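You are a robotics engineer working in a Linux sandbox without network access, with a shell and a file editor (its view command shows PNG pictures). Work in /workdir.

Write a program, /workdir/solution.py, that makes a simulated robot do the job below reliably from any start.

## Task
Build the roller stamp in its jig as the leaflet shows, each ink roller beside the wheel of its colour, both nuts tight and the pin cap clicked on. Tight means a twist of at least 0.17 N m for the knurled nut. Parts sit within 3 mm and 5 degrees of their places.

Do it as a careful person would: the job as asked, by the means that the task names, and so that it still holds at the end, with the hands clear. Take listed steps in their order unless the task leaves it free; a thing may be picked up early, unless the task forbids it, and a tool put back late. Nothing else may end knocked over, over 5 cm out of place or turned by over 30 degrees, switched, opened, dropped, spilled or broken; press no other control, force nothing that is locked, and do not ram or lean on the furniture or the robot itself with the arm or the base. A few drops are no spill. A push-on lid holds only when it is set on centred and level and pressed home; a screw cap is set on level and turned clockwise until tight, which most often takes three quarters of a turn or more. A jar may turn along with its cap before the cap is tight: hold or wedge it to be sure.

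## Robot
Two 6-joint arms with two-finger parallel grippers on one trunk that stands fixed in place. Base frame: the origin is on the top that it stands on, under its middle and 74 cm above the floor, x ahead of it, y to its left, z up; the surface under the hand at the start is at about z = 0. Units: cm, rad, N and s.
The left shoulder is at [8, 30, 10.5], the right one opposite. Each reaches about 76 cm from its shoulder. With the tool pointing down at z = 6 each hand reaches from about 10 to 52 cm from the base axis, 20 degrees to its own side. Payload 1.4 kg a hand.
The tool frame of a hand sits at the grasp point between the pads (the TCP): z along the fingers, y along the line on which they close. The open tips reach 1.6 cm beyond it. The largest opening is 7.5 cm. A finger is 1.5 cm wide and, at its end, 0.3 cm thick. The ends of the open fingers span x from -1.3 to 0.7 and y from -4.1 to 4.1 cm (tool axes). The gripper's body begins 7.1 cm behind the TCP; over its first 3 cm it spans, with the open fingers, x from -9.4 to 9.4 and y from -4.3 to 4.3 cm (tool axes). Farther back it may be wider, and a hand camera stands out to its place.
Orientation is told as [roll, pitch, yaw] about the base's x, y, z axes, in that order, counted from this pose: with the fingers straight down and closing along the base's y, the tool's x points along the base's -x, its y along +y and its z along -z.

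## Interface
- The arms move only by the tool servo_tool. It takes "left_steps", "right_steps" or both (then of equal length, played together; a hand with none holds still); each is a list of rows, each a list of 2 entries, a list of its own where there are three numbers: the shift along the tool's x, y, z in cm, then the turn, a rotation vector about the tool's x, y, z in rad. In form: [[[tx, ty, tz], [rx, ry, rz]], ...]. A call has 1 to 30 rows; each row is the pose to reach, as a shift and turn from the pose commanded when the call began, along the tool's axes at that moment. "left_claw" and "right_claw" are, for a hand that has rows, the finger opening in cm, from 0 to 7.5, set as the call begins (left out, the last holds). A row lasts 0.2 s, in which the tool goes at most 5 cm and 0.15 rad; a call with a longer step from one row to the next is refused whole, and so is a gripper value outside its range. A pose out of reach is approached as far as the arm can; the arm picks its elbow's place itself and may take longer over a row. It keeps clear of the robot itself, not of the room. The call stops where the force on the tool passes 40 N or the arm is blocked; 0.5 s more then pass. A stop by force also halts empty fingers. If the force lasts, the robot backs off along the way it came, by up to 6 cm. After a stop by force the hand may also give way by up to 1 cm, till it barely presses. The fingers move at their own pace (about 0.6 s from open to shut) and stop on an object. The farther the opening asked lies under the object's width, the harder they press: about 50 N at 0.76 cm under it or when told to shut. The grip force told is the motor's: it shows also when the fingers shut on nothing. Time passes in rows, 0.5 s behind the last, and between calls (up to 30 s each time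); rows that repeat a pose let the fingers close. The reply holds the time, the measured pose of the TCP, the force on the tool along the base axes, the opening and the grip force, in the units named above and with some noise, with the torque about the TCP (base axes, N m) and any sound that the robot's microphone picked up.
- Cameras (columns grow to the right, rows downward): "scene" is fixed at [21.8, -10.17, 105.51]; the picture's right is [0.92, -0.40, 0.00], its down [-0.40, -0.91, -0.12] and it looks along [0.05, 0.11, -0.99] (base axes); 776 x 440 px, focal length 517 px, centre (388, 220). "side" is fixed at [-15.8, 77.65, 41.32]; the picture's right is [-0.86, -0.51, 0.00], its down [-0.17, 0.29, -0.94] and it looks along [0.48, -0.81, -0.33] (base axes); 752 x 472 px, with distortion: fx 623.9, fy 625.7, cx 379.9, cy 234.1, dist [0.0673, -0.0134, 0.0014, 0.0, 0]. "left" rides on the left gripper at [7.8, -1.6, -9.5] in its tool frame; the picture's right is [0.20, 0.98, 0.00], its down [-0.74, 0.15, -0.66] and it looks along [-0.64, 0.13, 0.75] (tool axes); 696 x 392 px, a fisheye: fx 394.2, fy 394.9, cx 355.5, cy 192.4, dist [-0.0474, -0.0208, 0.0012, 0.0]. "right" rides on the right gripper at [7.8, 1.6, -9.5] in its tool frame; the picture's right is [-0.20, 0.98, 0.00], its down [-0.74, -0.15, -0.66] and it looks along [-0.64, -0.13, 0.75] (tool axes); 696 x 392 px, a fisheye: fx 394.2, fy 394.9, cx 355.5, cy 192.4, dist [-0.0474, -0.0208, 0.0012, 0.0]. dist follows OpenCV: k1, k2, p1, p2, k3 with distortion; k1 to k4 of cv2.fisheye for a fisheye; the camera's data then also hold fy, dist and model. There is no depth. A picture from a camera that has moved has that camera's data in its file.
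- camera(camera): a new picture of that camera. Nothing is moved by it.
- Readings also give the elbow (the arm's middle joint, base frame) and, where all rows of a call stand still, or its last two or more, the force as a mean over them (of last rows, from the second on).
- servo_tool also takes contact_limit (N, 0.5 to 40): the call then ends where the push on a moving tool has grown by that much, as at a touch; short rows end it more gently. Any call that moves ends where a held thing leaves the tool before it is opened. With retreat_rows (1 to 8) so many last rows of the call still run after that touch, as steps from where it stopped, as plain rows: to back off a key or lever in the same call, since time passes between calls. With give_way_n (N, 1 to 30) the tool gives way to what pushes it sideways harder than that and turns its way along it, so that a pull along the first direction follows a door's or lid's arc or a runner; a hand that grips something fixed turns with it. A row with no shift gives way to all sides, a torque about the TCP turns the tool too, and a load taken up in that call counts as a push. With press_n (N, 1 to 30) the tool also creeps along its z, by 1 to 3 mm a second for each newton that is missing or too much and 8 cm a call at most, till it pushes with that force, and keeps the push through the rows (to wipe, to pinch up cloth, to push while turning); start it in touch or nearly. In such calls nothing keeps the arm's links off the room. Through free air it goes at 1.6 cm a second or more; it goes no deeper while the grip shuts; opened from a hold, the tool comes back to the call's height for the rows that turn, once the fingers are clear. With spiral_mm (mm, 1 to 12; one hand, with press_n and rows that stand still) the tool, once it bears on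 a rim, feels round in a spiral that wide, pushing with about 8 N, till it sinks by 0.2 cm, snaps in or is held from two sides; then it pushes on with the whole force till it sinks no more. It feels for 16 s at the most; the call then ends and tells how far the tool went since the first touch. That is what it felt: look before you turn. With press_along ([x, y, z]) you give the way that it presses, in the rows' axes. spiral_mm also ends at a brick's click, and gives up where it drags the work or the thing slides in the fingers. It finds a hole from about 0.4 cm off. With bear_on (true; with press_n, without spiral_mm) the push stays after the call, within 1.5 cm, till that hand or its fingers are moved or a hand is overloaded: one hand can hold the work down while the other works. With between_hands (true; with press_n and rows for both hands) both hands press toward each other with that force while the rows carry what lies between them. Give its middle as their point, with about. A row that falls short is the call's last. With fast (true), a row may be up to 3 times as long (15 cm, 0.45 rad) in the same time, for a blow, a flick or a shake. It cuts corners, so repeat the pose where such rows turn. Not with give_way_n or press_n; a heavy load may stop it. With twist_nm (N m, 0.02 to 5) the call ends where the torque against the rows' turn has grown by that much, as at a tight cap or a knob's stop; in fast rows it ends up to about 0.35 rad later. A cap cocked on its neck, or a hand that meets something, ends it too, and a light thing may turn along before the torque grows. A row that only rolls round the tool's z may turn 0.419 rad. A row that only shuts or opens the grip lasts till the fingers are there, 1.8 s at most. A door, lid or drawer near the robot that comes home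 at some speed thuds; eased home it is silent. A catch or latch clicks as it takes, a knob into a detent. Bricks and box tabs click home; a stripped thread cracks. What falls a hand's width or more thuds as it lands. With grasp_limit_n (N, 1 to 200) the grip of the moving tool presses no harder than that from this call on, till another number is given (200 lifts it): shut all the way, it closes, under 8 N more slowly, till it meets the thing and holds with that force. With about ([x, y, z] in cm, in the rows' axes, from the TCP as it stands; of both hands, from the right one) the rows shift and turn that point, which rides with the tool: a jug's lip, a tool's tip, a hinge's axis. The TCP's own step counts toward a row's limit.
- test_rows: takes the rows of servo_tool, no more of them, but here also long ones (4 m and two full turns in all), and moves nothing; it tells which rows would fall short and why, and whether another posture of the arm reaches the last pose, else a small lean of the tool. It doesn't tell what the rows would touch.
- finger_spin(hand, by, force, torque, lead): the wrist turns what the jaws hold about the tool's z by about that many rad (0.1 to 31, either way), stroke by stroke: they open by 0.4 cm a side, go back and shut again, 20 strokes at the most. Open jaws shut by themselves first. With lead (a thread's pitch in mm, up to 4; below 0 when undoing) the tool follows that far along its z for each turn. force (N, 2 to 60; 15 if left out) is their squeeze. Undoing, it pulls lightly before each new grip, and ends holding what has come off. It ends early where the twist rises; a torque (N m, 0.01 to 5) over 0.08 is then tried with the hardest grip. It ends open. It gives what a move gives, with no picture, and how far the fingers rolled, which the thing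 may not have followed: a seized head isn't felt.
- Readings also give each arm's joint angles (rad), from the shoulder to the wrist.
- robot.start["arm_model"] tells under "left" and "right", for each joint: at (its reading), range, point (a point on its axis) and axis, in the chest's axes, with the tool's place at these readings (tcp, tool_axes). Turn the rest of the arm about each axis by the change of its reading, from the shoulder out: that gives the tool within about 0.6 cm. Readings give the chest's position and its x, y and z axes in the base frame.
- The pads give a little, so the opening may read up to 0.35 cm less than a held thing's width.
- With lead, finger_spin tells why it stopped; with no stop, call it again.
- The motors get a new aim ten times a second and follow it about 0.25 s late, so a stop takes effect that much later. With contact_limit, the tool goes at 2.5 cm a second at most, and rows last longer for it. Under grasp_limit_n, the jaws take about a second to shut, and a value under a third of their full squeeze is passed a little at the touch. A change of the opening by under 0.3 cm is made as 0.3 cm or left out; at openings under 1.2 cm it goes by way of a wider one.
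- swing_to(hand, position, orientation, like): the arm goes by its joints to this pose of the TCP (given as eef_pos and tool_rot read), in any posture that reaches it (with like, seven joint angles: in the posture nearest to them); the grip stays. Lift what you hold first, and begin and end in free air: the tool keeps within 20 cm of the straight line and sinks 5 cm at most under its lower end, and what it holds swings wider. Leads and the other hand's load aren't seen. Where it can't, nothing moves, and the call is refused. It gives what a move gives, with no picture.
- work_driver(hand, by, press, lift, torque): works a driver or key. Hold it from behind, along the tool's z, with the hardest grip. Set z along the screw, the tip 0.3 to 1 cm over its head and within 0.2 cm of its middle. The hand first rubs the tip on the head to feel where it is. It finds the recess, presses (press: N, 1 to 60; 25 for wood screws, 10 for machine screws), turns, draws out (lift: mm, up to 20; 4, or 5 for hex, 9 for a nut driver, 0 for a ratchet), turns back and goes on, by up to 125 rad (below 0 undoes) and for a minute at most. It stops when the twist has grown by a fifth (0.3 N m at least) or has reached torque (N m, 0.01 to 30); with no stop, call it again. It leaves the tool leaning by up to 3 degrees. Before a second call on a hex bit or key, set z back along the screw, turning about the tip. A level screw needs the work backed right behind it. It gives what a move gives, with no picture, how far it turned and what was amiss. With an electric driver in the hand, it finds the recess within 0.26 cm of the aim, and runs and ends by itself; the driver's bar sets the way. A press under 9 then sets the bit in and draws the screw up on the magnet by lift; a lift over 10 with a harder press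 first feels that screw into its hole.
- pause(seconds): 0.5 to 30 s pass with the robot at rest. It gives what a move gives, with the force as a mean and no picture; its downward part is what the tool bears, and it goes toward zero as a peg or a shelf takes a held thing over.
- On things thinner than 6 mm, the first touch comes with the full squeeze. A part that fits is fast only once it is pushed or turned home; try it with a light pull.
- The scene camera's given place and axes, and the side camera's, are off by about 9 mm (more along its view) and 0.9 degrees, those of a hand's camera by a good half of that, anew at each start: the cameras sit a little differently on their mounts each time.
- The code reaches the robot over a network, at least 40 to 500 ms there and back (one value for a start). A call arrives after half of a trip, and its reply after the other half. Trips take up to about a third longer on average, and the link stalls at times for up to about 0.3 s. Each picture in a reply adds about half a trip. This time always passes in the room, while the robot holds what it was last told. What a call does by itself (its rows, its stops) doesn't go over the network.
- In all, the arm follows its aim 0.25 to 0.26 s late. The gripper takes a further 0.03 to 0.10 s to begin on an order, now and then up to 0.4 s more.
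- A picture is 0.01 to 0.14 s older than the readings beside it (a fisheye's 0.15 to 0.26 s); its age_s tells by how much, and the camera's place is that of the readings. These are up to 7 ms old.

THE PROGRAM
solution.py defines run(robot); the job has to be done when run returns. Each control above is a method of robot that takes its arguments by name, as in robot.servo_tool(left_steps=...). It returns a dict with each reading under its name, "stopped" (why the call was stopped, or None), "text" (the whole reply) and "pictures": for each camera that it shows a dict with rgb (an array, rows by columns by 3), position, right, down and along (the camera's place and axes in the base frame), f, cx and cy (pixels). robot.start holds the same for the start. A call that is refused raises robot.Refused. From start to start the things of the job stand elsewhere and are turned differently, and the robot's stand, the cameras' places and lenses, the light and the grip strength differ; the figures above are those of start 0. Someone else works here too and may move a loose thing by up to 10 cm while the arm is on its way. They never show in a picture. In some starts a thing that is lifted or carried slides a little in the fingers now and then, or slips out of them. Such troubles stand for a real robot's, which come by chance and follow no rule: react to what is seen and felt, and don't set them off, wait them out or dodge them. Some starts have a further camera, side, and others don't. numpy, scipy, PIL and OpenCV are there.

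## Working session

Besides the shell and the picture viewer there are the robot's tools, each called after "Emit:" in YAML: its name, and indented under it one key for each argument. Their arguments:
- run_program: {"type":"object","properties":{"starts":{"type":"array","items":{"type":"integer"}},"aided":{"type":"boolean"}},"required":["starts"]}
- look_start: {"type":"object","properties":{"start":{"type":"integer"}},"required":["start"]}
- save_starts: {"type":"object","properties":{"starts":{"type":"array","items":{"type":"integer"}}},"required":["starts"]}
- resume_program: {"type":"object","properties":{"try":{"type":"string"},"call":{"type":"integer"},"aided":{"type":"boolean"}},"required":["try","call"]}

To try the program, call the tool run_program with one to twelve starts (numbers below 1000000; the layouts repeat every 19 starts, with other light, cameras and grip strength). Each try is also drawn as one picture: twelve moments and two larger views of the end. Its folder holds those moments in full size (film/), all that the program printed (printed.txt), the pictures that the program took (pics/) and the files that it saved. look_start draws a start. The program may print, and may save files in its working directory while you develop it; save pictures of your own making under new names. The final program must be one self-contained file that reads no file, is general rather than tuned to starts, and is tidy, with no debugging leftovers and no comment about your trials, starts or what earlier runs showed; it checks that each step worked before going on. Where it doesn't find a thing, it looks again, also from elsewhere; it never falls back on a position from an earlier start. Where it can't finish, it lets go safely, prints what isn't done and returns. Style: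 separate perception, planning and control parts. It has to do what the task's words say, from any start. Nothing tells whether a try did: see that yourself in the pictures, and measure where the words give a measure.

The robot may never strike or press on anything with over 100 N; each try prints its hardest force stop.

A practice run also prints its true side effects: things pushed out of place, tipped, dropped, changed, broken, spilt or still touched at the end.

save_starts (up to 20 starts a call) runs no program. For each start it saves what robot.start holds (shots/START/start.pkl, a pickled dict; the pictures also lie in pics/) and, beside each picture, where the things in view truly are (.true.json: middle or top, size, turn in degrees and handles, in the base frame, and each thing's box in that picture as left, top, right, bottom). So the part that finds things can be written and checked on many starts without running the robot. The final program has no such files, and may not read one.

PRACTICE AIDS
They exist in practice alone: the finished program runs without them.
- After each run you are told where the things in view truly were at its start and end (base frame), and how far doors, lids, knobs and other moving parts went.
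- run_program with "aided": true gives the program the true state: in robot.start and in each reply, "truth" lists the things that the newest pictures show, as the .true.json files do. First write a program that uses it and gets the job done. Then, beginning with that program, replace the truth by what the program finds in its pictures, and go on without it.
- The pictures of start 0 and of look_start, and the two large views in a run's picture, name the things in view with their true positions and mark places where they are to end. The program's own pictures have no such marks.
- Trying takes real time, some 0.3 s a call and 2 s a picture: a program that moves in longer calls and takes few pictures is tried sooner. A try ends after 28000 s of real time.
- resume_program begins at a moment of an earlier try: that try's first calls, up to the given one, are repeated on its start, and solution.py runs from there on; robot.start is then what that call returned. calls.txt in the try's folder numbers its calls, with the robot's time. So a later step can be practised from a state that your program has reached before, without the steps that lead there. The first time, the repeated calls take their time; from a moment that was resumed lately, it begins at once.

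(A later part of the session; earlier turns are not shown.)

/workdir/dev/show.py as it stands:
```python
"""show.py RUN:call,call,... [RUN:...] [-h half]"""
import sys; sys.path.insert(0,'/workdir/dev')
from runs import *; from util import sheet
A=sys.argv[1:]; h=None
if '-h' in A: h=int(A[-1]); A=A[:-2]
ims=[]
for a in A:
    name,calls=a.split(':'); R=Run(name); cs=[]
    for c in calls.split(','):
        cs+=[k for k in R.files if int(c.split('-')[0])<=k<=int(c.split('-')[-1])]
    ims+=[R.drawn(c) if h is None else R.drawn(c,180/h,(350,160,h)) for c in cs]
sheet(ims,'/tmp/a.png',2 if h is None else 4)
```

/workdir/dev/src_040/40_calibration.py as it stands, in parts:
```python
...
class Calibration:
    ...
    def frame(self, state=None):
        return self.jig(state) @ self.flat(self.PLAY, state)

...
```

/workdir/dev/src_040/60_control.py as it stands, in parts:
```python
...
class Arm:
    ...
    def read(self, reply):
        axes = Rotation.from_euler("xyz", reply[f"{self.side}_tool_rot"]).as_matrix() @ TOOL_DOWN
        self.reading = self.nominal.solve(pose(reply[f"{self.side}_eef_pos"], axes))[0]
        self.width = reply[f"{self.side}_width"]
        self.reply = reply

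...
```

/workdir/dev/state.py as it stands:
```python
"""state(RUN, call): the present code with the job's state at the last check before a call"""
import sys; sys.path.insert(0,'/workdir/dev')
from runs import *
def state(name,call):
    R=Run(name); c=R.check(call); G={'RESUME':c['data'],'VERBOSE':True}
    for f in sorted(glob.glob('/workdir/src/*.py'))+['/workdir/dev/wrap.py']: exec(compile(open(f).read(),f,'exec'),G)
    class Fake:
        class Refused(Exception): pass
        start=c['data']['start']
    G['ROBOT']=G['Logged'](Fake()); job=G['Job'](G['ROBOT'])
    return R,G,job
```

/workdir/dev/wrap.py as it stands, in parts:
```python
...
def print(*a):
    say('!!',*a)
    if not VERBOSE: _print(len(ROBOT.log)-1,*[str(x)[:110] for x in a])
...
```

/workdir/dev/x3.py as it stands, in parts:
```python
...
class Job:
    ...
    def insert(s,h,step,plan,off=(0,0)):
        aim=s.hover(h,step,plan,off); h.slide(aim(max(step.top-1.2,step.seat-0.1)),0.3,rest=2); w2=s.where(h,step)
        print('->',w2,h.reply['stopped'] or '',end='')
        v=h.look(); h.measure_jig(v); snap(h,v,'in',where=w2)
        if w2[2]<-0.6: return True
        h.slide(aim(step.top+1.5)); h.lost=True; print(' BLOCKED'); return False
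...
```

```bash
cd /workdir; awk '$1>=555' runs/040_start77782/lines.txt | grep -v nudge | head -150; cat runs/040_start77782/printed.txt
```

```text
 556  1098     part 0.86/110 x2 0 
 559  1102     slide take err [-0.05  0.01 -0.13] z 1.85
 563  1108     slide take err [-0.05  0.02 -0.05] z 4.94
 564  1108     load 0.78/74 x2 0 
 564  1108     held shift [-0.07 -0.    0.03] turn [-0.  0.  0.] w 2.26
 567  1117     load 0.76/84 x2 0 
 567  1117     held shift [-0.03 -0.01  0.05] turn [ 0. -0.  0.] w 2.26
 567  1117     jig 0.46/284 x2 3 LOW
 570  1120     load 0.79/87 x2 0 
 570  1120     held shift [-0.02  0.    0.02] turn [ 0. -0. -0.] w 2.26
 570  1120     jig 0.51/261 x2 5 LOW
 576  1128     hover [ 0.17 -0.09  0.35] beside (0, 0, 0) release 0.00
 577  1130     slide thread err [ 0.   -0.07  0.36] z 14.18
 581  1139     slide mount err [-0.01 -0.03 -0.06] z 15.53
 582  1139     jig 0.58/546 x2 8 LOW
 582  1139     height 0.72
 583  1141     presence 0.58
 583  1141 == 18 tightening the nut
 587  1152     jig 0.52/368 x2 4 LOW
 587  1152     height 0.67
 590  1158     slide straddle err [-0.01  0.06  0.02] z 13.65
 747  1466     jig 0.69/595 x2 22 
 747  1466     height 0.20
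 747  1466 == 19 mounting the nut
 750  1472 take nut right tilt 0.32 yaw 0.35 [ 43.32 -14.32] score 0.97 cost 5.02
 753  1481     near nut(43.4,-13.8)95
 753  1481     part 0.82/101 x2 0 
 756  1484     part 0.78/108 x2 0 
 759  1489     slide take err [ 0.05  0.12 -0.15] z 1.83
 763  1494     slide take err [-0.04 -0.05 -0.1 ] z 4.87
 764  1494     load 0.68/73 x2 0 
 764  1494     held shift [ 0.05 -0.01  0.01] turn [ 0.  0. -0.] w 2.29
 767  1502     load 0.76/97 x2 0 
 767  1502     held shift [-0.01 -0.01  0.01] turn [ 0. -0. -0.] w 2.29
 767  1502     jig 0.72/427 x2 6 
 773  1510     hover [-0.01  0.21  0.42] beside (0, 0, 0) release 0.00
 774  1511     slide thread err [0.13 0.15 0.58] z 14.40
 778  1521     slide mount err [-0.02  0.05  0.11] z 15.94
 779  1521     jig 0.41/345 x2 17 LOW
 780  1522     presence 0.35
 780  1522 == 20 tightening the nut
 784  1533     jig 0.74/549 x2 3 
 784  1533     height 0.83
 787  1538     slide straddle err [-0.    0.08  0.16] z 13.82
 913  1812     jig 0.63/579 x2 11 LOW
 913  1812     height 0.28
 913  1812 == 21 mounting the pin cap
 916  1819 take pin cap left tilt 0.32 yaw -1.22 [ 22.5 -17.3] score 0.96 cost 2.23
 920  1832     near pin cap(22.7,-16.8)95
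 920  1832     part 1.00/51 x2 0 
 923  1836     part 1.00/58 x2 0 
 924  1838     slide take err [ 0.13 -0.09 -0.16] z 1.92
 928  1844     slide take err [ 0.16 -0.08  0.06] z 5.14
 929  1844     load 0.91/46 x2 0 
 929  1844     held shift [0.03 0.   0.02] turn [-0.  0.  0.] w 1.33
 932  1851     load 0.84/31 x2 0 
 932  1851     held shift [-0. -0.  0.] turn [-0.  0. -0.] w 1.33
 932  1851     jig 0.61/821 x2 10 LOW
 938  1859     hover [ 0.18 -0.07  0.39] beside (0, 0, 0) release 0.00
 939  1861     slide thread err [-0.08 -0.03  0.22] z 13.54
 941  1864     slide mount err [-0.07 -0.14  0.13] z 15.03
 942  1864     jig 0.61/869 x2 7 LOW
 942  1864     height 0.12
 943  1866     presence 0.43
 943  1866 == 22 clicking on the pin cap
 948  1879     jig 0.58/649 x2 6 LOW
 948  1879     height 0.15
 951  1884     slide straddle err [-0.03 -0.02  0.12] z 13.88
 958  1894 heard snap
 963  1904 !! The stamp is built.
81 mounting the spacer: the fingers did not close on the spacer
963 The stamp is built.
```

```bash
cd /workdir; python dev/show.py 040_start77782:587,747,779,913,932,942; ls runs/040_start77782/pics | tail -30
```

```text
798_left.json
798_left.png
801_scene.json
801_scene.png
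804_right.json
804_right.png
807_right.json
807_right.png
815_right.json
815_right.png
818_right.json
818_right.png
830_right.json
830_right.png
835_right.json
835_right.png
967_right.json
967_right.png
971_scene.json
971_scene.png
975_left.json
975_left.png
978_left.json
978_left.png
984_left.json
984_left.png
987_left.json
987_left.png
997_left.json
997_left.png
```

View /tmp/a.png

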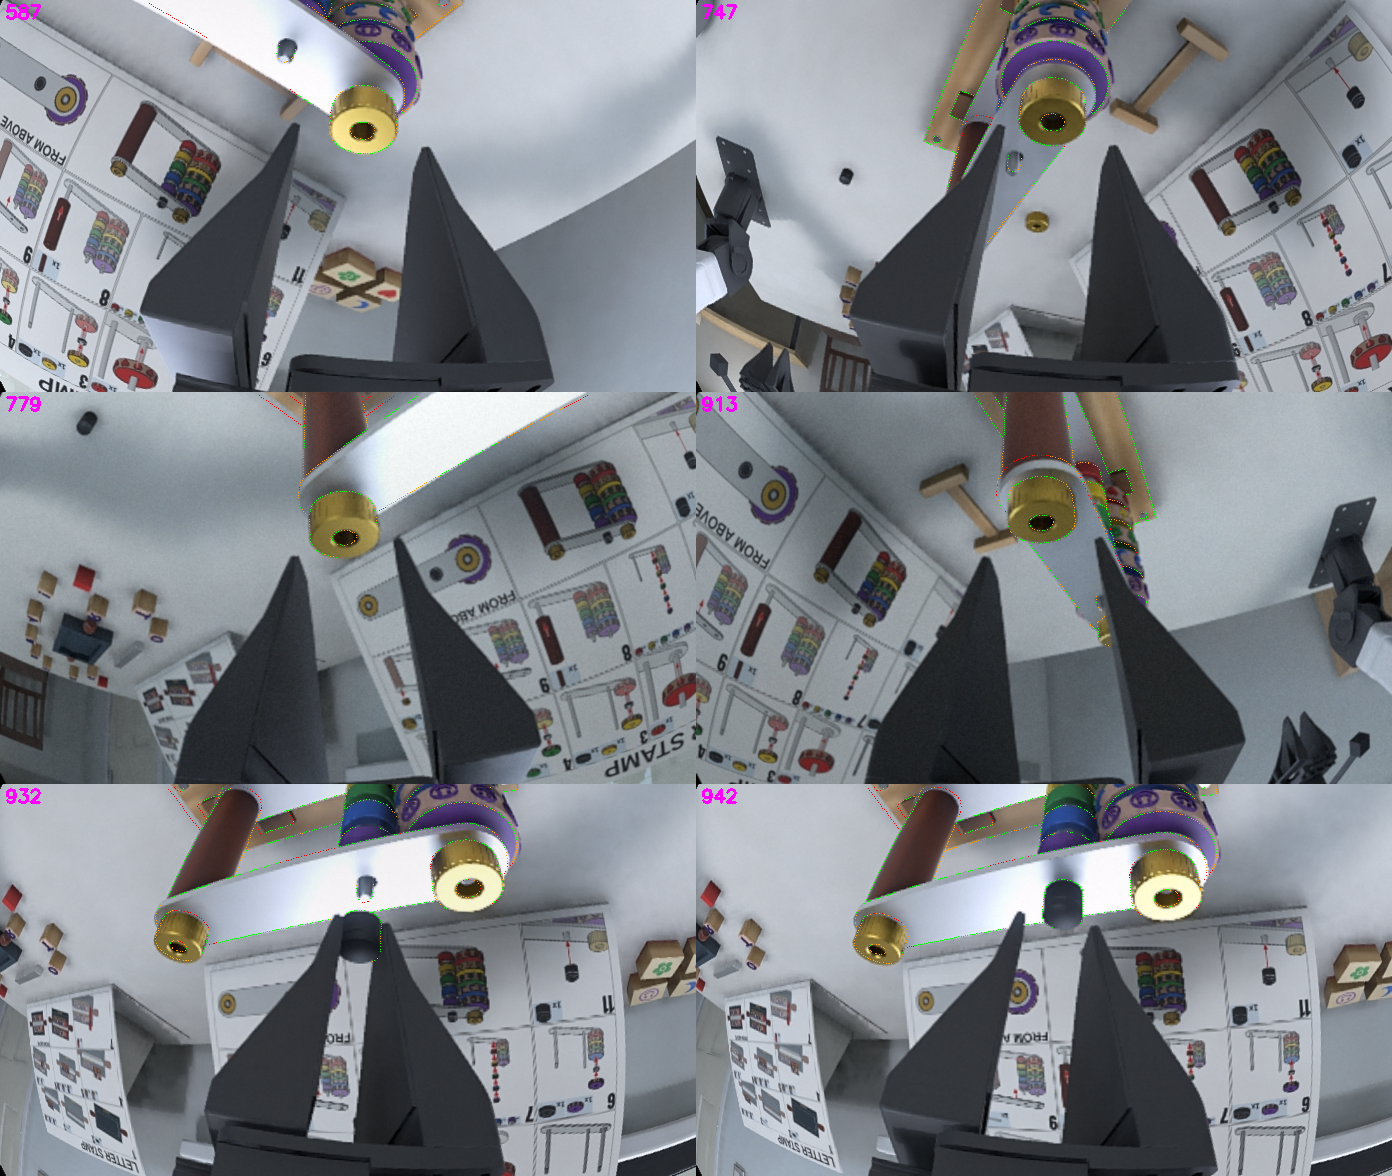

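```bash
cd /workdir; cat > dev/t_trace.py <<'E'
import sys; sys.path.insert(0,'/workdir/dev')
from state import *
name,a,b=sys.argv[1],int(sys.argv[2]),int(sys.argv[3])
R,G,job=state(name,a); np.set_printoptions(precision=2,suppress=True,linewidth=200)
cal=job.calibration; F=G['inverse'](cal.frame())
ref=None
for i in range(a,b):
    n,arg,r=R.log[i]
    if n!='servo_tool': continue
    side='left' if 'left_steps' in arg else 'right'
    h=job.hands[side]; h.read(r); h.way=np.zeros(6)
    T=F@h.tool
    print(i,side[0],len(arg[side+'_steps']),'claw',arg.get(side+'_claw'),arg.get('grasp_limit_n',''),'tcp',T[:3,3],'zax',T[:3,2],'yaw %.2f'%G['heading'](T),'w %.2f'%r[side+'_width'],'F',F[:3,:3]@np.array(r[side+'_force']),'T',np.array(r[side+'_torque']),r.get('heard') or '')
E
python dev/t_trace.py 040_start77782 590 748 | cut -c1-190
```

```text
590 l 6 claw None  tcp [-0.19  6.07 13.74] zax [ 0.18  0.1  -0.98] yaw -2.63 w 4.21 F [ 5.7 -3.7  2.4] T [0.02 0.09 0.04] 
591 l 4 claw None  tcp [-0.04  6.11 13.67] zax [ 0.18  0.09 -0.98] yaw -2.64 w 4.21 F [-5.6  2.1 -2.6] T [0.08 0.03 0.09] 
592 l 4 claw None  tcp [-0.07  6.13 13.64] zax [ 0.18  0.09 -0.98] yaw -2.66 w 4.21 F [-1.2 -0.3  1.8] T [ 0.12 -0.01  0.06] 
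593 l 4 claw None  tcp [-0.07  6.16 13.67] zax [ 0.18  0.08 -0.98] yaw -2.68 w 4.21 F [ 4.2 -4.1  1.4] T [0.1  0.01 0.06] 
594 l 4 claw None  tcp [-0.2   5.95 13.64] zax [ 0.18  0.08 -0.98] yaw -2.71 w 4.21 F [ 6.2 -4.2  3.2] T [0.07 0.05 0.09] 
595 l 1 claw 1.5999999999999999 10 tcp [-0.27  5.93 13.64] zax [ 0.19  0.07 -0.98] yaw -2.71 w 2.32 F [ 4.2 -2.1  0.3] T [-0.06  0.05  0.03] 
596 l 24 claw None  tcp [ 0.26  6.31 13.56] zax [-0.09 -0.16 -0.98] yaw 1.05 w 2.32 F [-3.1  3.9 -0.4] T [-0.01 -0.18  0.09] 
597 l 1 claw 3.5999999999999996  tcp [-0.04  6.05 13.58] zax [-0.11 -0.17 -0.98] yaw 1.03 w 3.62 F [-5.8  3.3 -4.2] T [ 0.   -0.1   0.04] 
598 l 26 claw None  tcp [-0.19  6.16 13.79] zax [ 0.18  0.08 -0.98] yaw -2.70 w 3.62 F [ 4.4 -5.2  3.1] T [0.12 0.   0.06] 
599 l 1 claw 1.5999999999999999 10 tcp [-0.13  6.11 13.79] zax [ 0.19  0.07 -0.98] yaw -2.70 w 2.32 F [ 3.4 -3.8  0.9] T [0.1  0.05 0.06] 
600 l 25 claw None  tcp [ 0.2   6.36 13.67] zax [-0.09 -0.17 -0.98] yaw 1.05 w 2.32 F [-4.5  4.7  0.6] T [-0.04 -0.15  0.04] 
601 l 1 claw 3.5999999999999996  tcp [-0.05  6.32 13.7 ] zax [-0.1  -0.17 -0.98] yaw 1.03 w 3.62 F [-5.4  4.3 -4. ] T [-0.02 -0.09  0.08] 
602 l 26 claw None  tcp [-0.17  6.16 13.77] zax [ 0.18  0.08 -0.98] yaw -2.70 w 3.62 F [ 4.8 -5.6  2.7] T [0.1  0.03 0.05] 
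603 l 1 claw 1.5999999999999999 10 tcp [-0.12  6.17 13.79] zax [ 0.18  0.08 -0.98] yaw -2.70 w 2.32 F [ 5.6 -4.7  2.4] T [0.03 0.07 0.05] 
604 l 24 claw None  tcp [ 0.19  6.39 13.67] zax [-0.09 -0.17 -0.98] yaw 1.05 w 2.32 F [-4.4  4.6 -0.3] T [-0.08 -0.17  0.04] 
605 l 1 claw 3.5999999999999996  tcp [ 0.13  6.19 13.67] zax [-0.1  -0.18 -0.98] yaw 1.03 w 3.62 F [-4.7  3.2 -2.9] T [-0.02 -0.07  0.08] 
606 l 27 claw None  tcp [-0.15  6.05 13.73] zax [ 0.18  0.08 -0.98] yaw -2.70 w 3.62 F [ 3.8 -5.5  1.9] T [0.11 0.05 0.05] 
607 l 1 claw 1.5999999999999999 10 tcp [-0.14  6.04 13.74] zax [ 0.18  0.08 -0.98] yaw -2.70 w 2.32 F [ 5.  -4.   2.6] T [0.09 0.02 0.02] 
608 l 24 claw None  tcp [ 0.25  6.35 13.6 ] zax [-0.09 -0.17 -0.98] yaw 1.04 w 2.32 F [-5.5  4.7 -0.5] T [-0.03 -0.17  0.09] 
609 l 1 claw 3.5999999999999996  tcp [ 0.11  6.2  13.62] zax [-0.1  -0.17 -0.98] yaw 1.04 w 3.62 F [-3.7  3.8 -3.8] T [-0.01 -0.09  0.1 ] 
610 l 27 claw None  tcp [-0.12  6.2  13.82] zax [ 0.18  0.08 -0.98] yaw -2.70 w 3.62 F [ 4.7 -4.8  3.3] T [0.07 0.04 0.07] 
611 l 1 claw 1.5999999999999999 10 tcp [-0.13  6.13 13.83] zax [ 0.19  0.07 -0.98] yaw -2.70 w 2.32 F [ 4.9 -4.1  1.2] T [0.07 0.02 0.05] 
612 l 24 claw None  tcp [ 0.25  6.32 13.73] zax [-0.09 -0.17 -0.98] yaw 1.04 w 2.32 F [-4.5  4.6 -0.4] T [-0.02 -0.16  0.08] 
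613 l 1 claw 3.5999999999999996  tcp [ 0.08  6.14 13.68] zax [-0.1  -0.17 -0.98] yaw 1.04 w 3.62 F [-3.4  2.5 -1.8] T [ 0.   -0.09  0.06] 
614 l 26 claw None  tcp [-0.22  6.22 13.69] zax [ 0.18  0.08 -0.98] yaw -2.69 w 3.62 F [ 5.  -4.7  3.3] T [0.08 0.05 0.09] 
615 l 1 claw 1.5999999999999999 10 tcp [-0.2   6.14 13.7 ] zax [ 0.19  0.07 -0.98] yaw -2.70 w 2.32 F [ 3.2 -3.6  1.9] T [0.08 0.05 0.04] 
616 l 25 claw None  tcp [ 0.3   6.44 13.58] zax [-0.09 -0.17 -0.98] yaw 1.05 w 2.32 F [-5.5  5.7 -0.5] T [-0.04 -0.15  0.11] 
617 l 1 claw 3.5999999999999996  tcp [-0.03  6.14 13.62] zax [-0.1  -0.17 -0.98] yaw 1.03 w 3.62 F [-3.8  4.5 -3.6] T [ 0.01 -0.11  0.11] 
618 l 26 claw None  tcp [-0.21  6.16 13.78] zax [ 0.18  0.08 -0.98] yaw -2.70 w 3.62 F [ 4.7 -4.7  2.9] T [0.09 0.08 0.06] 
619 l 1 claw 1.5999999999999999 10 tcp [-0.22  6.13 13.81] zax [ 0.18  0.07 -0.98] yaw -2.70 w 2.32 F [ 6.  -4.1  2.8] T [0.11 0.04 0.06] 
620 l 25 claw None  tcp [ 0.34  6.51 13.68] zax [-0.09 -0.16 -0.98] yaw 1.05 w 2.32 F [-3.8  5.1  0.5] T [-0.05 -0.2   0.08] 
621 l 1 claw 3.5999999999999996  tcp [ 0.01  6.1  13.67] zax [-0.1  -0.17 -0.98] yaw 1.03 w 3.62 F [-3.3  3.7 -2. ] T [ 0.02 -0.12  0.06] 
622 l 26 claw None  tcp [-0.22  6.19 13.8 ] zax [ 0.18  0.08 -0.98] yaw -2.70 w 3.62 F [ 4.5 -5.   2.3] T [0.08 0.04 0.07] 
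623 l 1 claw 1.5999999999999999 42 tcp [-0.22  6.16 13.78] zax [ 0.19  0.08 -0.98] yaw -2.70 w 2.26 F [ 4.2 -3.8  0.9] T [0.1  0.06 0.06] 
624 l 5 claw None  tcp [-0.19  6.19 13.81] zax [ 0.19  0.05 -0.98] yaw -2.83 w 2.26 F [ 3.9 -4.   3.2] T [0.06 0.03 0.14] 
625 l 5 claw None  tcp [-0.31  6.08 13.8 ] zax [ 0.2   0.02 -0.98] yaw -2.98 w 2.26 F [ 5.9 -4.   3.1] T [0.08 0.01 0.14] 
626 l 5 claw None  tcp [-0.28  6.1  13.71] zax [ 0.2  -0.   -0.98] yaw -3.12 w 2.26 F [0.5 1.6 4.2] T [-0.2   0.03  0.1 ] 
627 l 4 claw None  tcp [-0.26  6.14 13.7 ] zax [ 0.19 -0.03 -0.98] yaw 3.02 w 2.26 F [-1.   2.4  1.8] T [-0.23 -0.01  0.14] 
628 l 4 claw None  tcp [-0.26  6.21 13.69] zax [ 0.19 -0.06 -0.98] yaw 2.89 w 2.26 F [0.8 2.  5.5] T [-0.21  0.01  0.13] 
629 l 4 claw None  tcp [-0.24  6.26 13.7 ] zax [ 0.18 -0.08 -0.98] yaw 2.75 w 2.26 F [0.1 1.7 5.8] T [-0.16  0.    0.09] 
630 l 5 claw None  tcp [-0.23  6.27 13.84] zax [ 0.17 -0.11 -0.98] yaw 2.60 w 2.26 F [ 6.3 -2.6  2.3] T [-0.09  0.03  0.14] 
631 l 4 claw None  tcp [-0.26  6.32 13.81] zax [ 0.16 -0.13 -0.98] yaw 2.46 w 2.26 F [ 4.8 -1.7  1.9] T [-0.06  0.02  0.09] 
632 l 5 claw None  tcp [-0.31  6.39 13.67] zax [ 0.14 -0.14 -0.98] yaw 2.32 w 2.26 F [-0.6  2.   3.4] T [-0.18 -0.07  0.11] 
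633 l 5 claw None  tcp [-0.19  6.41 13.72] zax [ 0.12 -0.16 -0.98] yaw 2.18 w 2.26 F [-4.7  5.8  0.1] T [-0.08 -0.1   0.11] 
634 l 4 claw None  tcp [-0.16  6.43 13.71] zax [ 0.1  -0.17 -0.98] yaw 2.04 w 2.26 F [-4.2  4.6  0. ] T [-0.12 -0.09  0.12] 
635 l 4 claw None  tcp [-0.1   6.46 13.7 ] zax [ 0.07 -0.18 -0.98] yaw 1.90 w 2.26 F [-5.   5.4  0.8] T [-0.03 -0.1   0.08] 
636 l 4 claw None  tcp [-0.03  6.48 13.69] zax [ 0.04 -0.19 -0.98] yaw 1.76 w 2.26 F [-4.8  5.2  0.1] T [-0.09 -0.17  0.1 ] 
637 l 4 claw None  tcp [ 0.06  6.48 13.69] zax [ 0.02 -0.2  -0.98] yaw 1.62 w 2.26 F [-4.3  4.8 -0.5] T [-0.02 -0.14  0.09] 
638 l 4 claw None  tcp [ 0.12  6.49 13.7 ] zax [-0.01 -0.19 -0.98] yaw 1.48 w 2.26 F [-4.1  6.4 -0.7] T [-0.06 -0.17  0.09] 
639 l 4 claw None  tcp [ 0.17  6.47 13.7 ] zax [-0.03 -0.19 -0.98] yaw 1.34 w 2.26 F [-3.9  4.7  0.5] T [-0.05 -0.16  0.12] 
640 l 1 claw 3.5999999999999996  tcp [-0.17  6.18 13.61] zax [-0.05 -0.2  -0.98] yaw 1.33 w 3.57 F [-4.9  4.3 -3.6] T [ 0.   -0.09  0.07] 
641 l 24 claw None  tcp [-0.14  6.17 13.79] zax [ 0.19  0.08 -0.98] yaw -2.70 w 3.57 F [ 4.8 -5.2  3.1] T [0.08 0.04 0.08] 
642 l 1 claw 1.5999999999999999 42 tcp [-0.15  6.15 13.76] zax [ 0.18  0.08 -0.98] yaw -2.70 w 2.35 F [ 3.5 -4.5  2.1] T [0.09 0.02 0.07] 
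643 l 5 claw None  tcp [-0.11  6.19 13.76] zax [ 0.19  0.05 -0.98] yaw -2.83 w 2.35 F [ 6.2 -4.8  2.8] T [0.07 0.02 0.08] 
644 l 5 claw None  tcp [-0.22  6.02 13.79] zax [ 0.2   0.02 -0.98] yaw -2.98 w 2.35 F [ 6.1 -2.8  1.5] T [-0.13 -0.03  0.08] 
645 l 4 claw None  tcp [-0.19  6.09 13.77] zax [ 0.2  -0.01 -0.98] yaw -3.12 w 2.35 F [ 5.4 -3.4  1.7] T [-0.06  0.01  0.1 ] 
646 l 5 claw None  tcp [-0.16  6.1  13.65] zax [ 0.2  -0.03 -0.98] yaw 3.02 w 2.35 F [1.2 0.8 6.2] T [-0.16  0.02  0.14] 
647 l 4 claw None  tcp [-0.25  6.16 13.74] zax [ 0.19 -0.06 -0.98] yaw 2.88 w 2.35 F [ 5.2 -4.2  3.3] T [0.04 0.05 0.07] 
648 l 5 claw None  tcp [-0.22  6.15 13.67] zax [ 0.18 -0.08 -0.98] yaw 2.74 w 2.35 F [-3.5  3.7  0.1] T [-0.05  0.08  0.12] 
649 l 5 claw None  tcp [-0.25  6.19 13.64] zax [ 0.17 -0.1  -0.98] yaw 2.60 w 2.35 F [1.1 0.7 5. ] T [-0.04  0.09  0.11] 
650 l 4 claw None  tcp [-0.22  6.21 13.67] zax [ 0.16 -0.13 -0.98] yaw 2.46 w 2.35 F [-3.8  5.6  0.2] T [-0.11  0.01  0.1 ] 
651 l 4 claw None  tcp [-0.2   6.27 13.67] zax [ 0.14 -0.14 -0.98] yaw 2.32 w 2.35 F [-3.5  4.6  0.9] T [-0.1  -0.05  0.12] 
652 l 4 claw None  tcp [-0.15  6.31 13.66] zax [ 0.11 -0.16 -0.98] yaw 2.18 w 2.35 F [-4.2  4.1  0.2] T [ 0.   -0.13  0.12] 
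653 l 4 claw None  tcp [-0.08  6.33 13.65] zax [ 0.09 -0.18 -0.98] yaw 2.04 w 2.35 F [-4.6  4.5  0.3] T [-0.04 -0.13  0.1 ] 
654 l 4 claw None  tcp [-0.04  6.34 13.65] zax [ 0.07 -0.19 -0.98] yaw 1.90 w 2.35 F [-4.4  3.4 -0.3] T [-0.03 -0.1   0.12] 
655 l 4 claw None  tcp [ 0.01  6.35 13.66] zax [ 0.04 -0.2  -0.98] yaw 1.76 w 2.35 F [-3.7  4.4 -0.2] T [-0.02 -0.12  0.12] 
656 l 4 claw None  tcp [ 0.05  6.36 13.66] zax [ 0.02 -0.2  -0.98] yaw 1.62 w 2.35 F [-5.   3.8  0.3] T [-0.01 -0.15  0.13] 
657 l 4 claw None  tcp [ 0.1   6.38 13.64] zax [-0.01 -0.19 -0.98] yaw 1.48 w 2.35 F [-4.7  4.7  0.7] T [ 0.04 -0.16  0.05] 
658 l 4 claw None  tcp [ 0.18  6.33 13.65] zax [-0.04 -0.19 -0.98] yaw 1.34 w 2.35 F [-4.7  6.   0.1] T [-0.01 -0.15  0.11] 
659 l 1 claw 3.5999999999999996  tcp [ 0.06  6.2  13.67] zax [-0.05 -0.2  -0.98] yaw 1.33 w 3.65 F [-3.9  4.  -2.9] T [ 0.01 -0.08  0.07] 
660 l 25 claw None  tcp [-0.21  6.19 13.74] zax [ 0.18  0.08 -0.98] yaw -2.70 w 3.65 F [ 4.7 -4.1  1.4] T [0.07 0.04 0.07] 
661 l 1 claw 1.5999999999999999 42 tcp [-0.19  6.12 13.76] zax [ 0.18  0.08 -0.98] yaw -2.70 w 2.29 F [ 3.5 -3.7  0.9] T [0.11 0.01 0.03] 
662 l 4 claw None  tcp [-0.13  6.15 13.79] zax [ 0.19  0.05 -0.98] yaw -2.83 w 2.29 F [ 3.6 -4.   0.8] T [0.02 0.04 0.11] 
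663 l 4 claw None  tcp [-0.2   6.02 13.78] zax [ 0.2   0.03 -0.98] yaw -2.98 w 2.29 F [ 6.1 -2.7  2.3] T [-0.09  0.01  0.11] 
664 l 4 claw None  tcp [-0.18  6.06 13.78] zax [ 0.21  0.   -0.98] yaw -3.12 w 2.29 F [ 5.9 -3.2  2.4] T [-0.17 -0.03  0.1 ] 
665 l 4 claw None  tcp [-0.2   6.1  13.76] zax [ 0.21 -0.03 -0.98] yaw 3.02 w 2.29 F [ 5.7 -2.5  2.8] T [-0.16 -0.01  0.12] 
666 l 5 claw None  tcp [-0.19  6.16 13.69] zax [ 0.19 -0.05 -0.98] yaw 2.88 w 2.29 F [-4.7  5.5  0.5] T [-0.1  0.   0.1] 
667 l 4 claw None  tcp [-0.21  6.22 13.66] zax [ 0.18 -0.08 -0.98] yaw 2.74 w 2.29 F [0.5 0.6 3.4] T [-0.12  0.02  0.1 ] 
668 l 4 claw None  tcp [-0.22  6.27 13.66] zax [ 0.17 -0.1  -0.98] yaw 2.60 w 2.29 F [0.  0.6 5.7] T [-0.02  0.04  0.09] 
669 l 5 claw None  tcp [-0.18  6.34 13.75] zax [ 0.16 -0.13 -0.98] yaw 2.46 w 2.29 F [ 5.9 -2.7  3.6] T [0.05 0.04 0.12] 
670 l 5 claw None  tcp [-0.21  6.34 13.65] zax [ 0.14 -0.14 -0.98] yaw 2.32 w 2.29 F [-3.4  5.3 -0.1] T [-0.05 -0.14  0.09] 
671 l 4 claw None  tcp [-0.17  6.4  13.67] zax [ 0.12 -0.16 -0.98] yaw 2.18 w 2.29 F [-5.1  4.7 -0.2] T [-0.08 -0.1   0.12] 
672 l 4 claw None  tcp [-0.13  6.42 13.66] zax [ 0.09 -0.17 -0.98] yaw 2.04 w 2.29 F [-3.3  5.   0.4] T [-0.03 -0.11  0.1 ] 
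673 l 4 claw None  tcp [-0.11  6.41 13.66] zax [ 0.07 -0.18 -0.98] yaw 1.90 w 2.29 F [-3.3  4.2  1.1] T [-0.06 -0.12  0.09] 
674 l 4 claw None  tcp [-0.04  6.44 13.65] zax [ 0.04 -0.19 -0.98] yaw 1.76 w 2.29 F [-5.5  5.1 -1. ] T [ 0.02 -0.12  0.09] 
675 l 4 claw None  tcp [ 0.05  6.47 13.64] zax [ 0.02 -0.2  -0.98] yaw 1.62 w 2.29 F [-4.9  4.1  0.1] T [ 0.08 -0.11  0.12] 
676 l 4 claw None  tcp [ 0.15  6.47 13.66] zax [-0.01 -0.19 -0.98] yaw 1.48 w 2.29 F [-4.   6.4 -0.1] T [-0.02 -0.19  0.11] 
677 l 4 claw None  tcp [ 0.2   6.45 13.66] zax [-0.04 -0.19 -0.98] yaw 1.34 w 2.29 F [-4.9  5.4 -0.6] T [-0.08 -0.14  0.08] 
678 l 1 claw 3.5999999999999996  tcp [-0.08  6.07 13.64] zax [-0.04 -0.19 -0.98] yaw 1.33 w 3.57 F [-5.   3.4 -2.4] T [ 0.03 -0.11  0.06] 
679 l 24 claw None  tcp [-0.23  6.1  13.78] zax [ 0.18  0.08 -0.98] yaw -2.70 w 3.57 F [ 4.3 -4.7  3.3] T [0.13 0.05 0.08] 
680 l 1 claw 1.5999999999999999 42 tcp [-0.26  6.08 13.76] zax [ 0.19  0.08 -0.98] yaw -2.70 w 2.35 F [ 5.5 -5.7  3. ] T [0.15 0.07 0.05] 
681 l 5 claw None  tcp [-0.23  6.12 13.76] zax [ 0.19  0.05 -0.98] yaw -2.83 w 2.35 F [ 3.8 -4.2  0.2] T [0.03 0.04 0.1 ] 
682 l 5 claw None  tcp [-0.16  6.2  13.77] zax [ 0.19  0.03 -0.98] yaw -2.97 w 2.35 F [ 3.7 -4.1 -0.7] T [0.02 0.05 0.11] 
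683 l 5 claw None  tcp [-0.3   6.03 13.8 ] zax [ 0.2  -0.   -0.98] yaw -3.12 w 2.35 F [ 4.6 -1.8  2.6] T [-0.14  0.01  0.11] 
684 l 4 claw None  tcp [-0.34  6.14 13.74] zax [ 0.2  -0.03 -0.98] yaw 3.02 w 2.35 F [ 4.4 -1.9  0.7] T [-0.01  0.03  0.08] 
685 l 5 claw None  tcp [-0.36  6.14 13.69] zax [ 0.19 -0.05 -0.98] yaw 2.88 w 2.35 F [-4.3  4.9  0.5] T [-0.07  0.06  0.12] 
686 l 5 claw None  tcp [-0.38  6.19 13.65] zax [ 0.18 -0.08 -0.98] yaw 2.74 w 2.35 F [0.1 1.1 3.6] T [-0.09  0.05  0.12] 
687 l 5 claw None  tcp [-0.37  6.28 13.75] zax [ 0.17 -0.11 -0.98] yaw 2.60 w 2.35 F [ 6.3 -3.4  3.3] T [0.1  0.07 0.12] 
688 l 5 claw None  tcp [-0.3   6.33 13.68] zax [ 0.15 -0.13 -0.98] yaw 2.46 w 2.35 F [-6.   5.4  0.1] T [-0.08 -0.01  0.11] 
689 l 4 claw None  tcp [-0.31  6.39 13.68] zax [ 0.14 -0.14 -0.98] yaw 2.32 w 2.35 F [-4.3  4.9 -0.1] T [-0.06 -0.05  0.12] 
690 l 4 claw None  tcp [-0.2   6.41 13.64] zax [ 0.11 -0.16 -0.98] yaw 2.18 w 2.35 F [-4.2  4.1 -0.4] T [ 0.01 -0.11  0.08] 
691 l 4 claw None  tcp [-0.16  6.45 13.66] zax [ 0.09 -0.17 -0.98] yaw 2.04 w 2.35 F [-4.4  4.9  0. ] T [-0.07 -0.11  0.09] 
692 l 4 claw None  tcp [-0.1   6.45 13.63] zax [ 0.07 -0.19 -0.98] yaw 1.90 w 2.35 F [-4.5  5.1 -0.2] T [-0.03 -0.12  0.08] 
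693 l 4 claw None  tcp [-0.03  6.47 13.65] zax [ 0.04 -0.19 -0.98] yaw 1.76 w 2.35 F [-4.3  3.7  0.5] T [-0.01 -0.1   0.11] 
694 l 4 claw None  tcp [ 0.07  6.5  13.65] zax [ 0.02 -0.2  -0.98] yaw 1.62 w 2.35 F [-6.3  4.3 -0.5] T [ 0.   -0.14  0.1 ] 
695 l 4 claw None  tcp [ 0.1   6.51 13.65] zax [-0.01 -0.19 -0.98] yaw 1.48 w 2.35 F [-5.2  4.1  0. ] T [-0.04 -0.18  0.1 ] 
696 l 4 claw None  tcp [ 0.13  6.49 13.65] zax [-0.03 -0.19 -0.98] yaw 1.34 w 2.35 F [-5.3  5.6 -0.3] T [-0.02 -0.16  0.08] 
697 l 1 claw 3.5999999999999996  tcp [-0.12  6.27 13.68] zax [-0.05 -0.19 -0.98] yaw 1.33 w 3.57 F [-4.8  4.9 -2.7] T [ 0.01 -0.14  0.06] 
698 l 24 claw None  tcp [-0.16  6.31 13.71] zax [ 0.18  0.08 -0.98] yaw -2.70 w 3.57 F [ 5.  -4.7  2.5] T [0.11 0.04 0.06] 
699 l 1 claw 1.5999999999999999 42 tcp [-0.11  6.22 13.7 ] zax [ 0.19  0.08 -0.98] yaw -2.70 w 2.29 F [ 2.5 -3.4  1.3] T [0.08 0.06 0.02] 
700 l 5 claw None  tcp [-0.16  6.04 13.7 ] zax [ 0.2   0.05 -0.98] yaw -2.84 w 2.29 F [ 5.5 -3.8  1.3] T [0.04 0.01 0.09] 
701 l 5 claw None  tcp [-0.14  6.06 13.74] zax [ 0.2   0.03 -0.98] yaw -2.98 w 2.29 F [ 6.  -2.6  1.2] T [-0.03  0.01  0.09] 
702 l 4 claw None  tcp [-0.15  6.09 13.75] zax [ 0.21  0.   -0.98] yaw -3.12 w 2.29 F [ 5.7 -2.4  2.4] T [-0.08 -0.01  0.12] 
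703 l 5 claw None  tcp [-0.14  6.12 13.62] zax [ 0.2  -0.03 -0.98] yaw 3.03 w 2.29 F [0.7 1.  2.7] T [-0.15  0.    0.11] 
704 l 5 claw None  tcp [-0.08  6.14 13.66] zax [ 0.2  -0.06 -0.98] yaw 2.88 w 2.29 F [-4.9  4.6  0. ] T [-0.08  0.02  0.11] 
705 l 4 claw None  tcp [-0.06  6.16 13.72] zax [ 0.19 -0.08 -0.98] yaw 2.75 w 2.29 F [-4.8  4.4  0.3] T [-0.02 -0.01  0.13] 
706 l 5 claw None  tcp [-0.23  6.27 13.7 ] zax [ 0.17 -0.1  -0.98] yaw 2.60 w 2.29 F [ 6.3 -4.   2.9] T [0.12 0.03 0.11] 
707 l 5 claw None  tcp [-0.18  6.27 13.77] zax [ 0.16 -0.12 -0.98] yaw 2.46 w 2.29 F [ 0.   1.9 -3.7] T [0.03 0.03 0.12] 
708 l 5 claw None  tcp [-0.19  6.31 13.61] zax [ 0.14 -0.14 -0.98] yaw 2.32 w 2.29 F [-5.2  4.6 -0.3] T [-0.07 -0.13  0.12] 
709 l 4 claw None  tcp [-0.13  6.33 13.62] zax [ 0.12 -0.16 -0.98] yaw 2.18 w 2.29 F [-5.7  5.2  0.3] T [-0.02 -0.15  0.11] 
710 l 4 claw None  tcp [-0.09  6.35 13.6 ] zax [ 0.09 -0.17 -0.98] yaw 2.04 w 2.29 F [-5.   4.2  0.6] T [-0.04 -0.09  0.13] 
711 l 4 claw None  tcp [-0.08  6.35 13.6 ] zax [ 0.07 -0.18 -0.98] yaw 1.90 w 2.29 F [-5.4  4.8 -0.4] T [-0.07 -0.08  0.09] 
712 l 5 claw None  tcp [-0.    6.38 13.62] zax [ 0.04 -0.19 -0.98] yaw 1.76 w 2.29 F [-4.9  4.3  0.6] T [ 0.09 -0.13  0.07] 
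713 l 4 claw None  tcp [ 0.08  6.38 13.61] zax [ 0.02 -0.2  -0.98] yaw 1.61 w 2.29 F [-5.6  4.9  0.4] T [ 0.06 -0.13  0.11] 
714 l 4 claw None  tcp [ 0.15  6.39 13.62] zax [-0.01 -0.2  -0.98] yaw 1.48 w 2.29 F [-3.5  4.2 -0.5] T [-0.04 -0.17  0.07] 
715 l 4 claw None  tcp [ 0.19  6.38 13.62] zax [-0.03 -0.19 -0.98] yaw 1.34 w 2.29 F [-3.1  4.9  0.1] T [-0.02 -0.13  0.11] 
716 l 1 claw 3.5999999999999996  tcp [-0.16  6.23 13.63] zax [-0.05 -0.19 -0.98] yaw 1.33 w 3.57 F [-5.3  4.4 -3. ] T [ 0.02 -0.08  0.07] 
717 l 24 claw None  tcp [-0.18  6.21 13.73] zax [ 0.19  0.08 -0.98] yaw -2.70 w 3.57 F [ 4.2 -4.5  3.2] T [0.1  0.03 0.04] 
718 l 1 claw 1.5999999999999999 42 tcp [-0.16  6.18 13.72] zax [ 0.19  0.08 -0.98] yaw -2.70 w 2.35 F [ 2.4 -4.6  1.5] T [0.11 0.01 0.1 ] 
719 l 5 claw None  tcp [-0.29  6.01 13.72] zax [ 0.19  0.05 -0.98] yaw -2.84 w 2.35 F [ 5.8 -3.3  2.7] T [-0.16  0.04  0.11] 
720 l 5 claw None  tcp [-0.22  6.08 13.74] zax [ 0.2   0.02 -0.98] yaw -2.98 w 2.35 F [ 5.9 -3.7  2.1] T [-0.04  0.    0.11] 
721 l 5 claw None  tcp [-0.21  6.09 13.61] zax [ 0.2  -0.   -0.98] yaw -3.12 w 2.35 F [0.8 1.3 2.8] T [-0.17  0.02  0.11] 
722 l 4 claw None  tcp [-0.31  6.14 13.71] zax [ 0.2  -0.03 -0.98] yaw 3.02 w 2.35 F [ 5.9 -3.7  2.9] T [-0.02  0.07  0.11] 
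723 l 4 claw None  tcp [-0.3   6.18 13.71] zax [ 0.19 -0.05 -0.98] yaw 2.88 w 2.35 F [ 5.9 -3.   2.6] T [0.02 0.07 0.09] 
724 l 5 claw None  tcp [-0.26  6.2  13.65] zax [ 0.18 -0.08 -0.98] yaw 2.74 w 2.35 F [-4.8  5.1 -0.2] T [-0.06  0.08  0.15] 
725 l 4 claw None  tcp [-0.21  6.27 13.64] zax [ 0.17 -0.1  -0.98] yaw 2.61 w 2.35 F [-3.5  3.9  0.4] T [-0.01 -0.01  0.2 ] 
726 l 4 claw None  tcp [-0.17  6.25 13.64] zax [ 0.16 -0.12 -0.98] yaw 2.48 w 2.35 F [-3.3  3.3 -0.7] T [0.   0.05 0.28] 
727 l 4 claw None  tcp [-0.22  6.29 13.74] zax [ 0.15 -0.13 -0.98] yaw 2.43 w 2.35 F [ 6.1 -3.6  2.3] T [0.07 0.08 0.29] 
728 l 4 claw None  tcp [-0.14  6.29 13.63] zax [ 0.15 -0.14 -0.98] yaw 2.38 w 2.35 F [-4.2  4.6 -0.1] T [-0.09 -0.03  0.3 ] 
729 l 4 claw None  tcp [-0.18  6.3  13.63] zax [ 0.14 -0.14 -0.98] yaw 2.33 w 2.35 F [-2.7  3.2 -0.1] T [-0.14 -0.06  0.35] 
730 l 4 claw None  tcp [-0.18  6.3  13.71] zax [ 0.13 -0.15 -0.98] yaw 2.29 w 2.35 F [ 5.1 -1.4  1.7] T [-0.13  0.01  0.32] 
731 l 1 claw 3.2  tcp [-0.27  6.16 13.81] zax [ 0.13 -0.16 -0.98] yaw 2.25 w 3.16 F [ 5.9 -3.1  3.5] T [0.07 0.06 0.11] 
732 l 1 claw 1.5999999999999999 42 tcp [-0.27  6.18 13.82] zax [ 0.13 -0.16 -0.98] yaw 2.25 w 2.35 F [ 3.9 -2.8  2.9] T [0.11 0.03 0.09] 
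733 l 4 claw None  tcp [-0.08  6.35 13.7 ] zax [ 0.12 -0.16 -0.98] yaw 2.24 w 2.35 F [-2.3  0.   3.3] T [0.05 0.03 0.26] 
734 l 4 claw None  tcp [-0.06  6.4  13.73] zax [ 0.11 -0.17 -0.98] yaw 2.18 w 2.35 F [-6.1  2.8 -0.3] T [-0.05 -0.08  0.25] 
735 l 4 claw None  tcp [-0.17  6.22 13.73] zax [ 0.1  -0.17 -0.98] yaw 2.12 w 2.35 F [-5.2  4.5  0.1] T [-0.05 -0.06  0.17] 
736 l 4 claw None  tcp [-0.17  6.24 13.7 ] zax [ 0.09 -0.18 -0.98] yaw 2.06 w 2.32 F [1.3 1.4 4.5] T [-0.07 -0.09  0.12] 
737 l 3 claw None  tcp [-0.14  6.22 13.68] zax [ 0.08 -0.18 -0.98] yaw 2.01 w 2.29 F [ 0.9 -0.4  5.3] T [-0.01 -0.06  0.04] 
738 l 1 claw 3.2  tcp [-0.29  6.37 13.42] zax [ 0.07 -0.18 -0.98] yaw 2.00 w 3.19 F [0.6 0.6 2.5] T [-0.01 -0.04  0.09] 
739 l 1 claw 1.5999999999999999 42 tcp [-0.29  6.39 13.41] zax [ 0.07 -0.18 -0.98] yaw 2.00 w 2.29 F [-0.4  2.2  3.1] T [-0.08 -0.01  0.02] 
740 l 4 claw None  tcp [-0.2   6.37 13.44] zax [ 0.07 -0.18 -0.98] yaw 1.97 w 2.29 F [-4.6  4.2 -4.6] T [-0.03 -0.1   0.23] 
741 l 4 claw None  tcp [-0.16  6.4  13.56] zax [ 0.07 -0.18 -0.98] yaw 1.93 w 2.29 F [ 1.2 -0.  -6.3] T [-0.01 -0.08  0.32] 
742 l 3 claw None  tcp [-0.14  6.39 13.57] zax [ 0.06 -0.18 -0.98] yaw 1.89 w 2.29 F [ 2.5 -0.2 -5.1] T [-0.03 -0.07  0.32] 
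743 l 3 claw None  tcp [-0.13  6.42 13.58] zax [ 0.05 -0.19 -0.98] yaw 1.84 w 2.29 F [ 1.   0.2 -6. ] T [-0.01 -0.1   0.45] 
744 l 2 claw None  tcp [-0.09  6.46 13.49] zax [ 0.05 -0.19 -0.98] yaw 1.85 w 2.29 F [ 2.2  0.2 -0.1] T [-0.02  0.02  0.12] 
745 l 1 claw 3.5999999999999996  tcp [-0.08  6.47 13.49] zax [ 0.05 -0.19 -0.98] yaw 1.85 w 3.57 F [ 3.6 -1.8  2.1] T [0.04 0.02 0.04] 
746 l 3 claw None  tcp [ 0.04  6.26 15.61] zax [ 0.06 -0.19 -0.98] yaw 1.84 w 3.57 F [-4.9  5.1 -5. ] T [-0.02 -0.12  0.09] 
```

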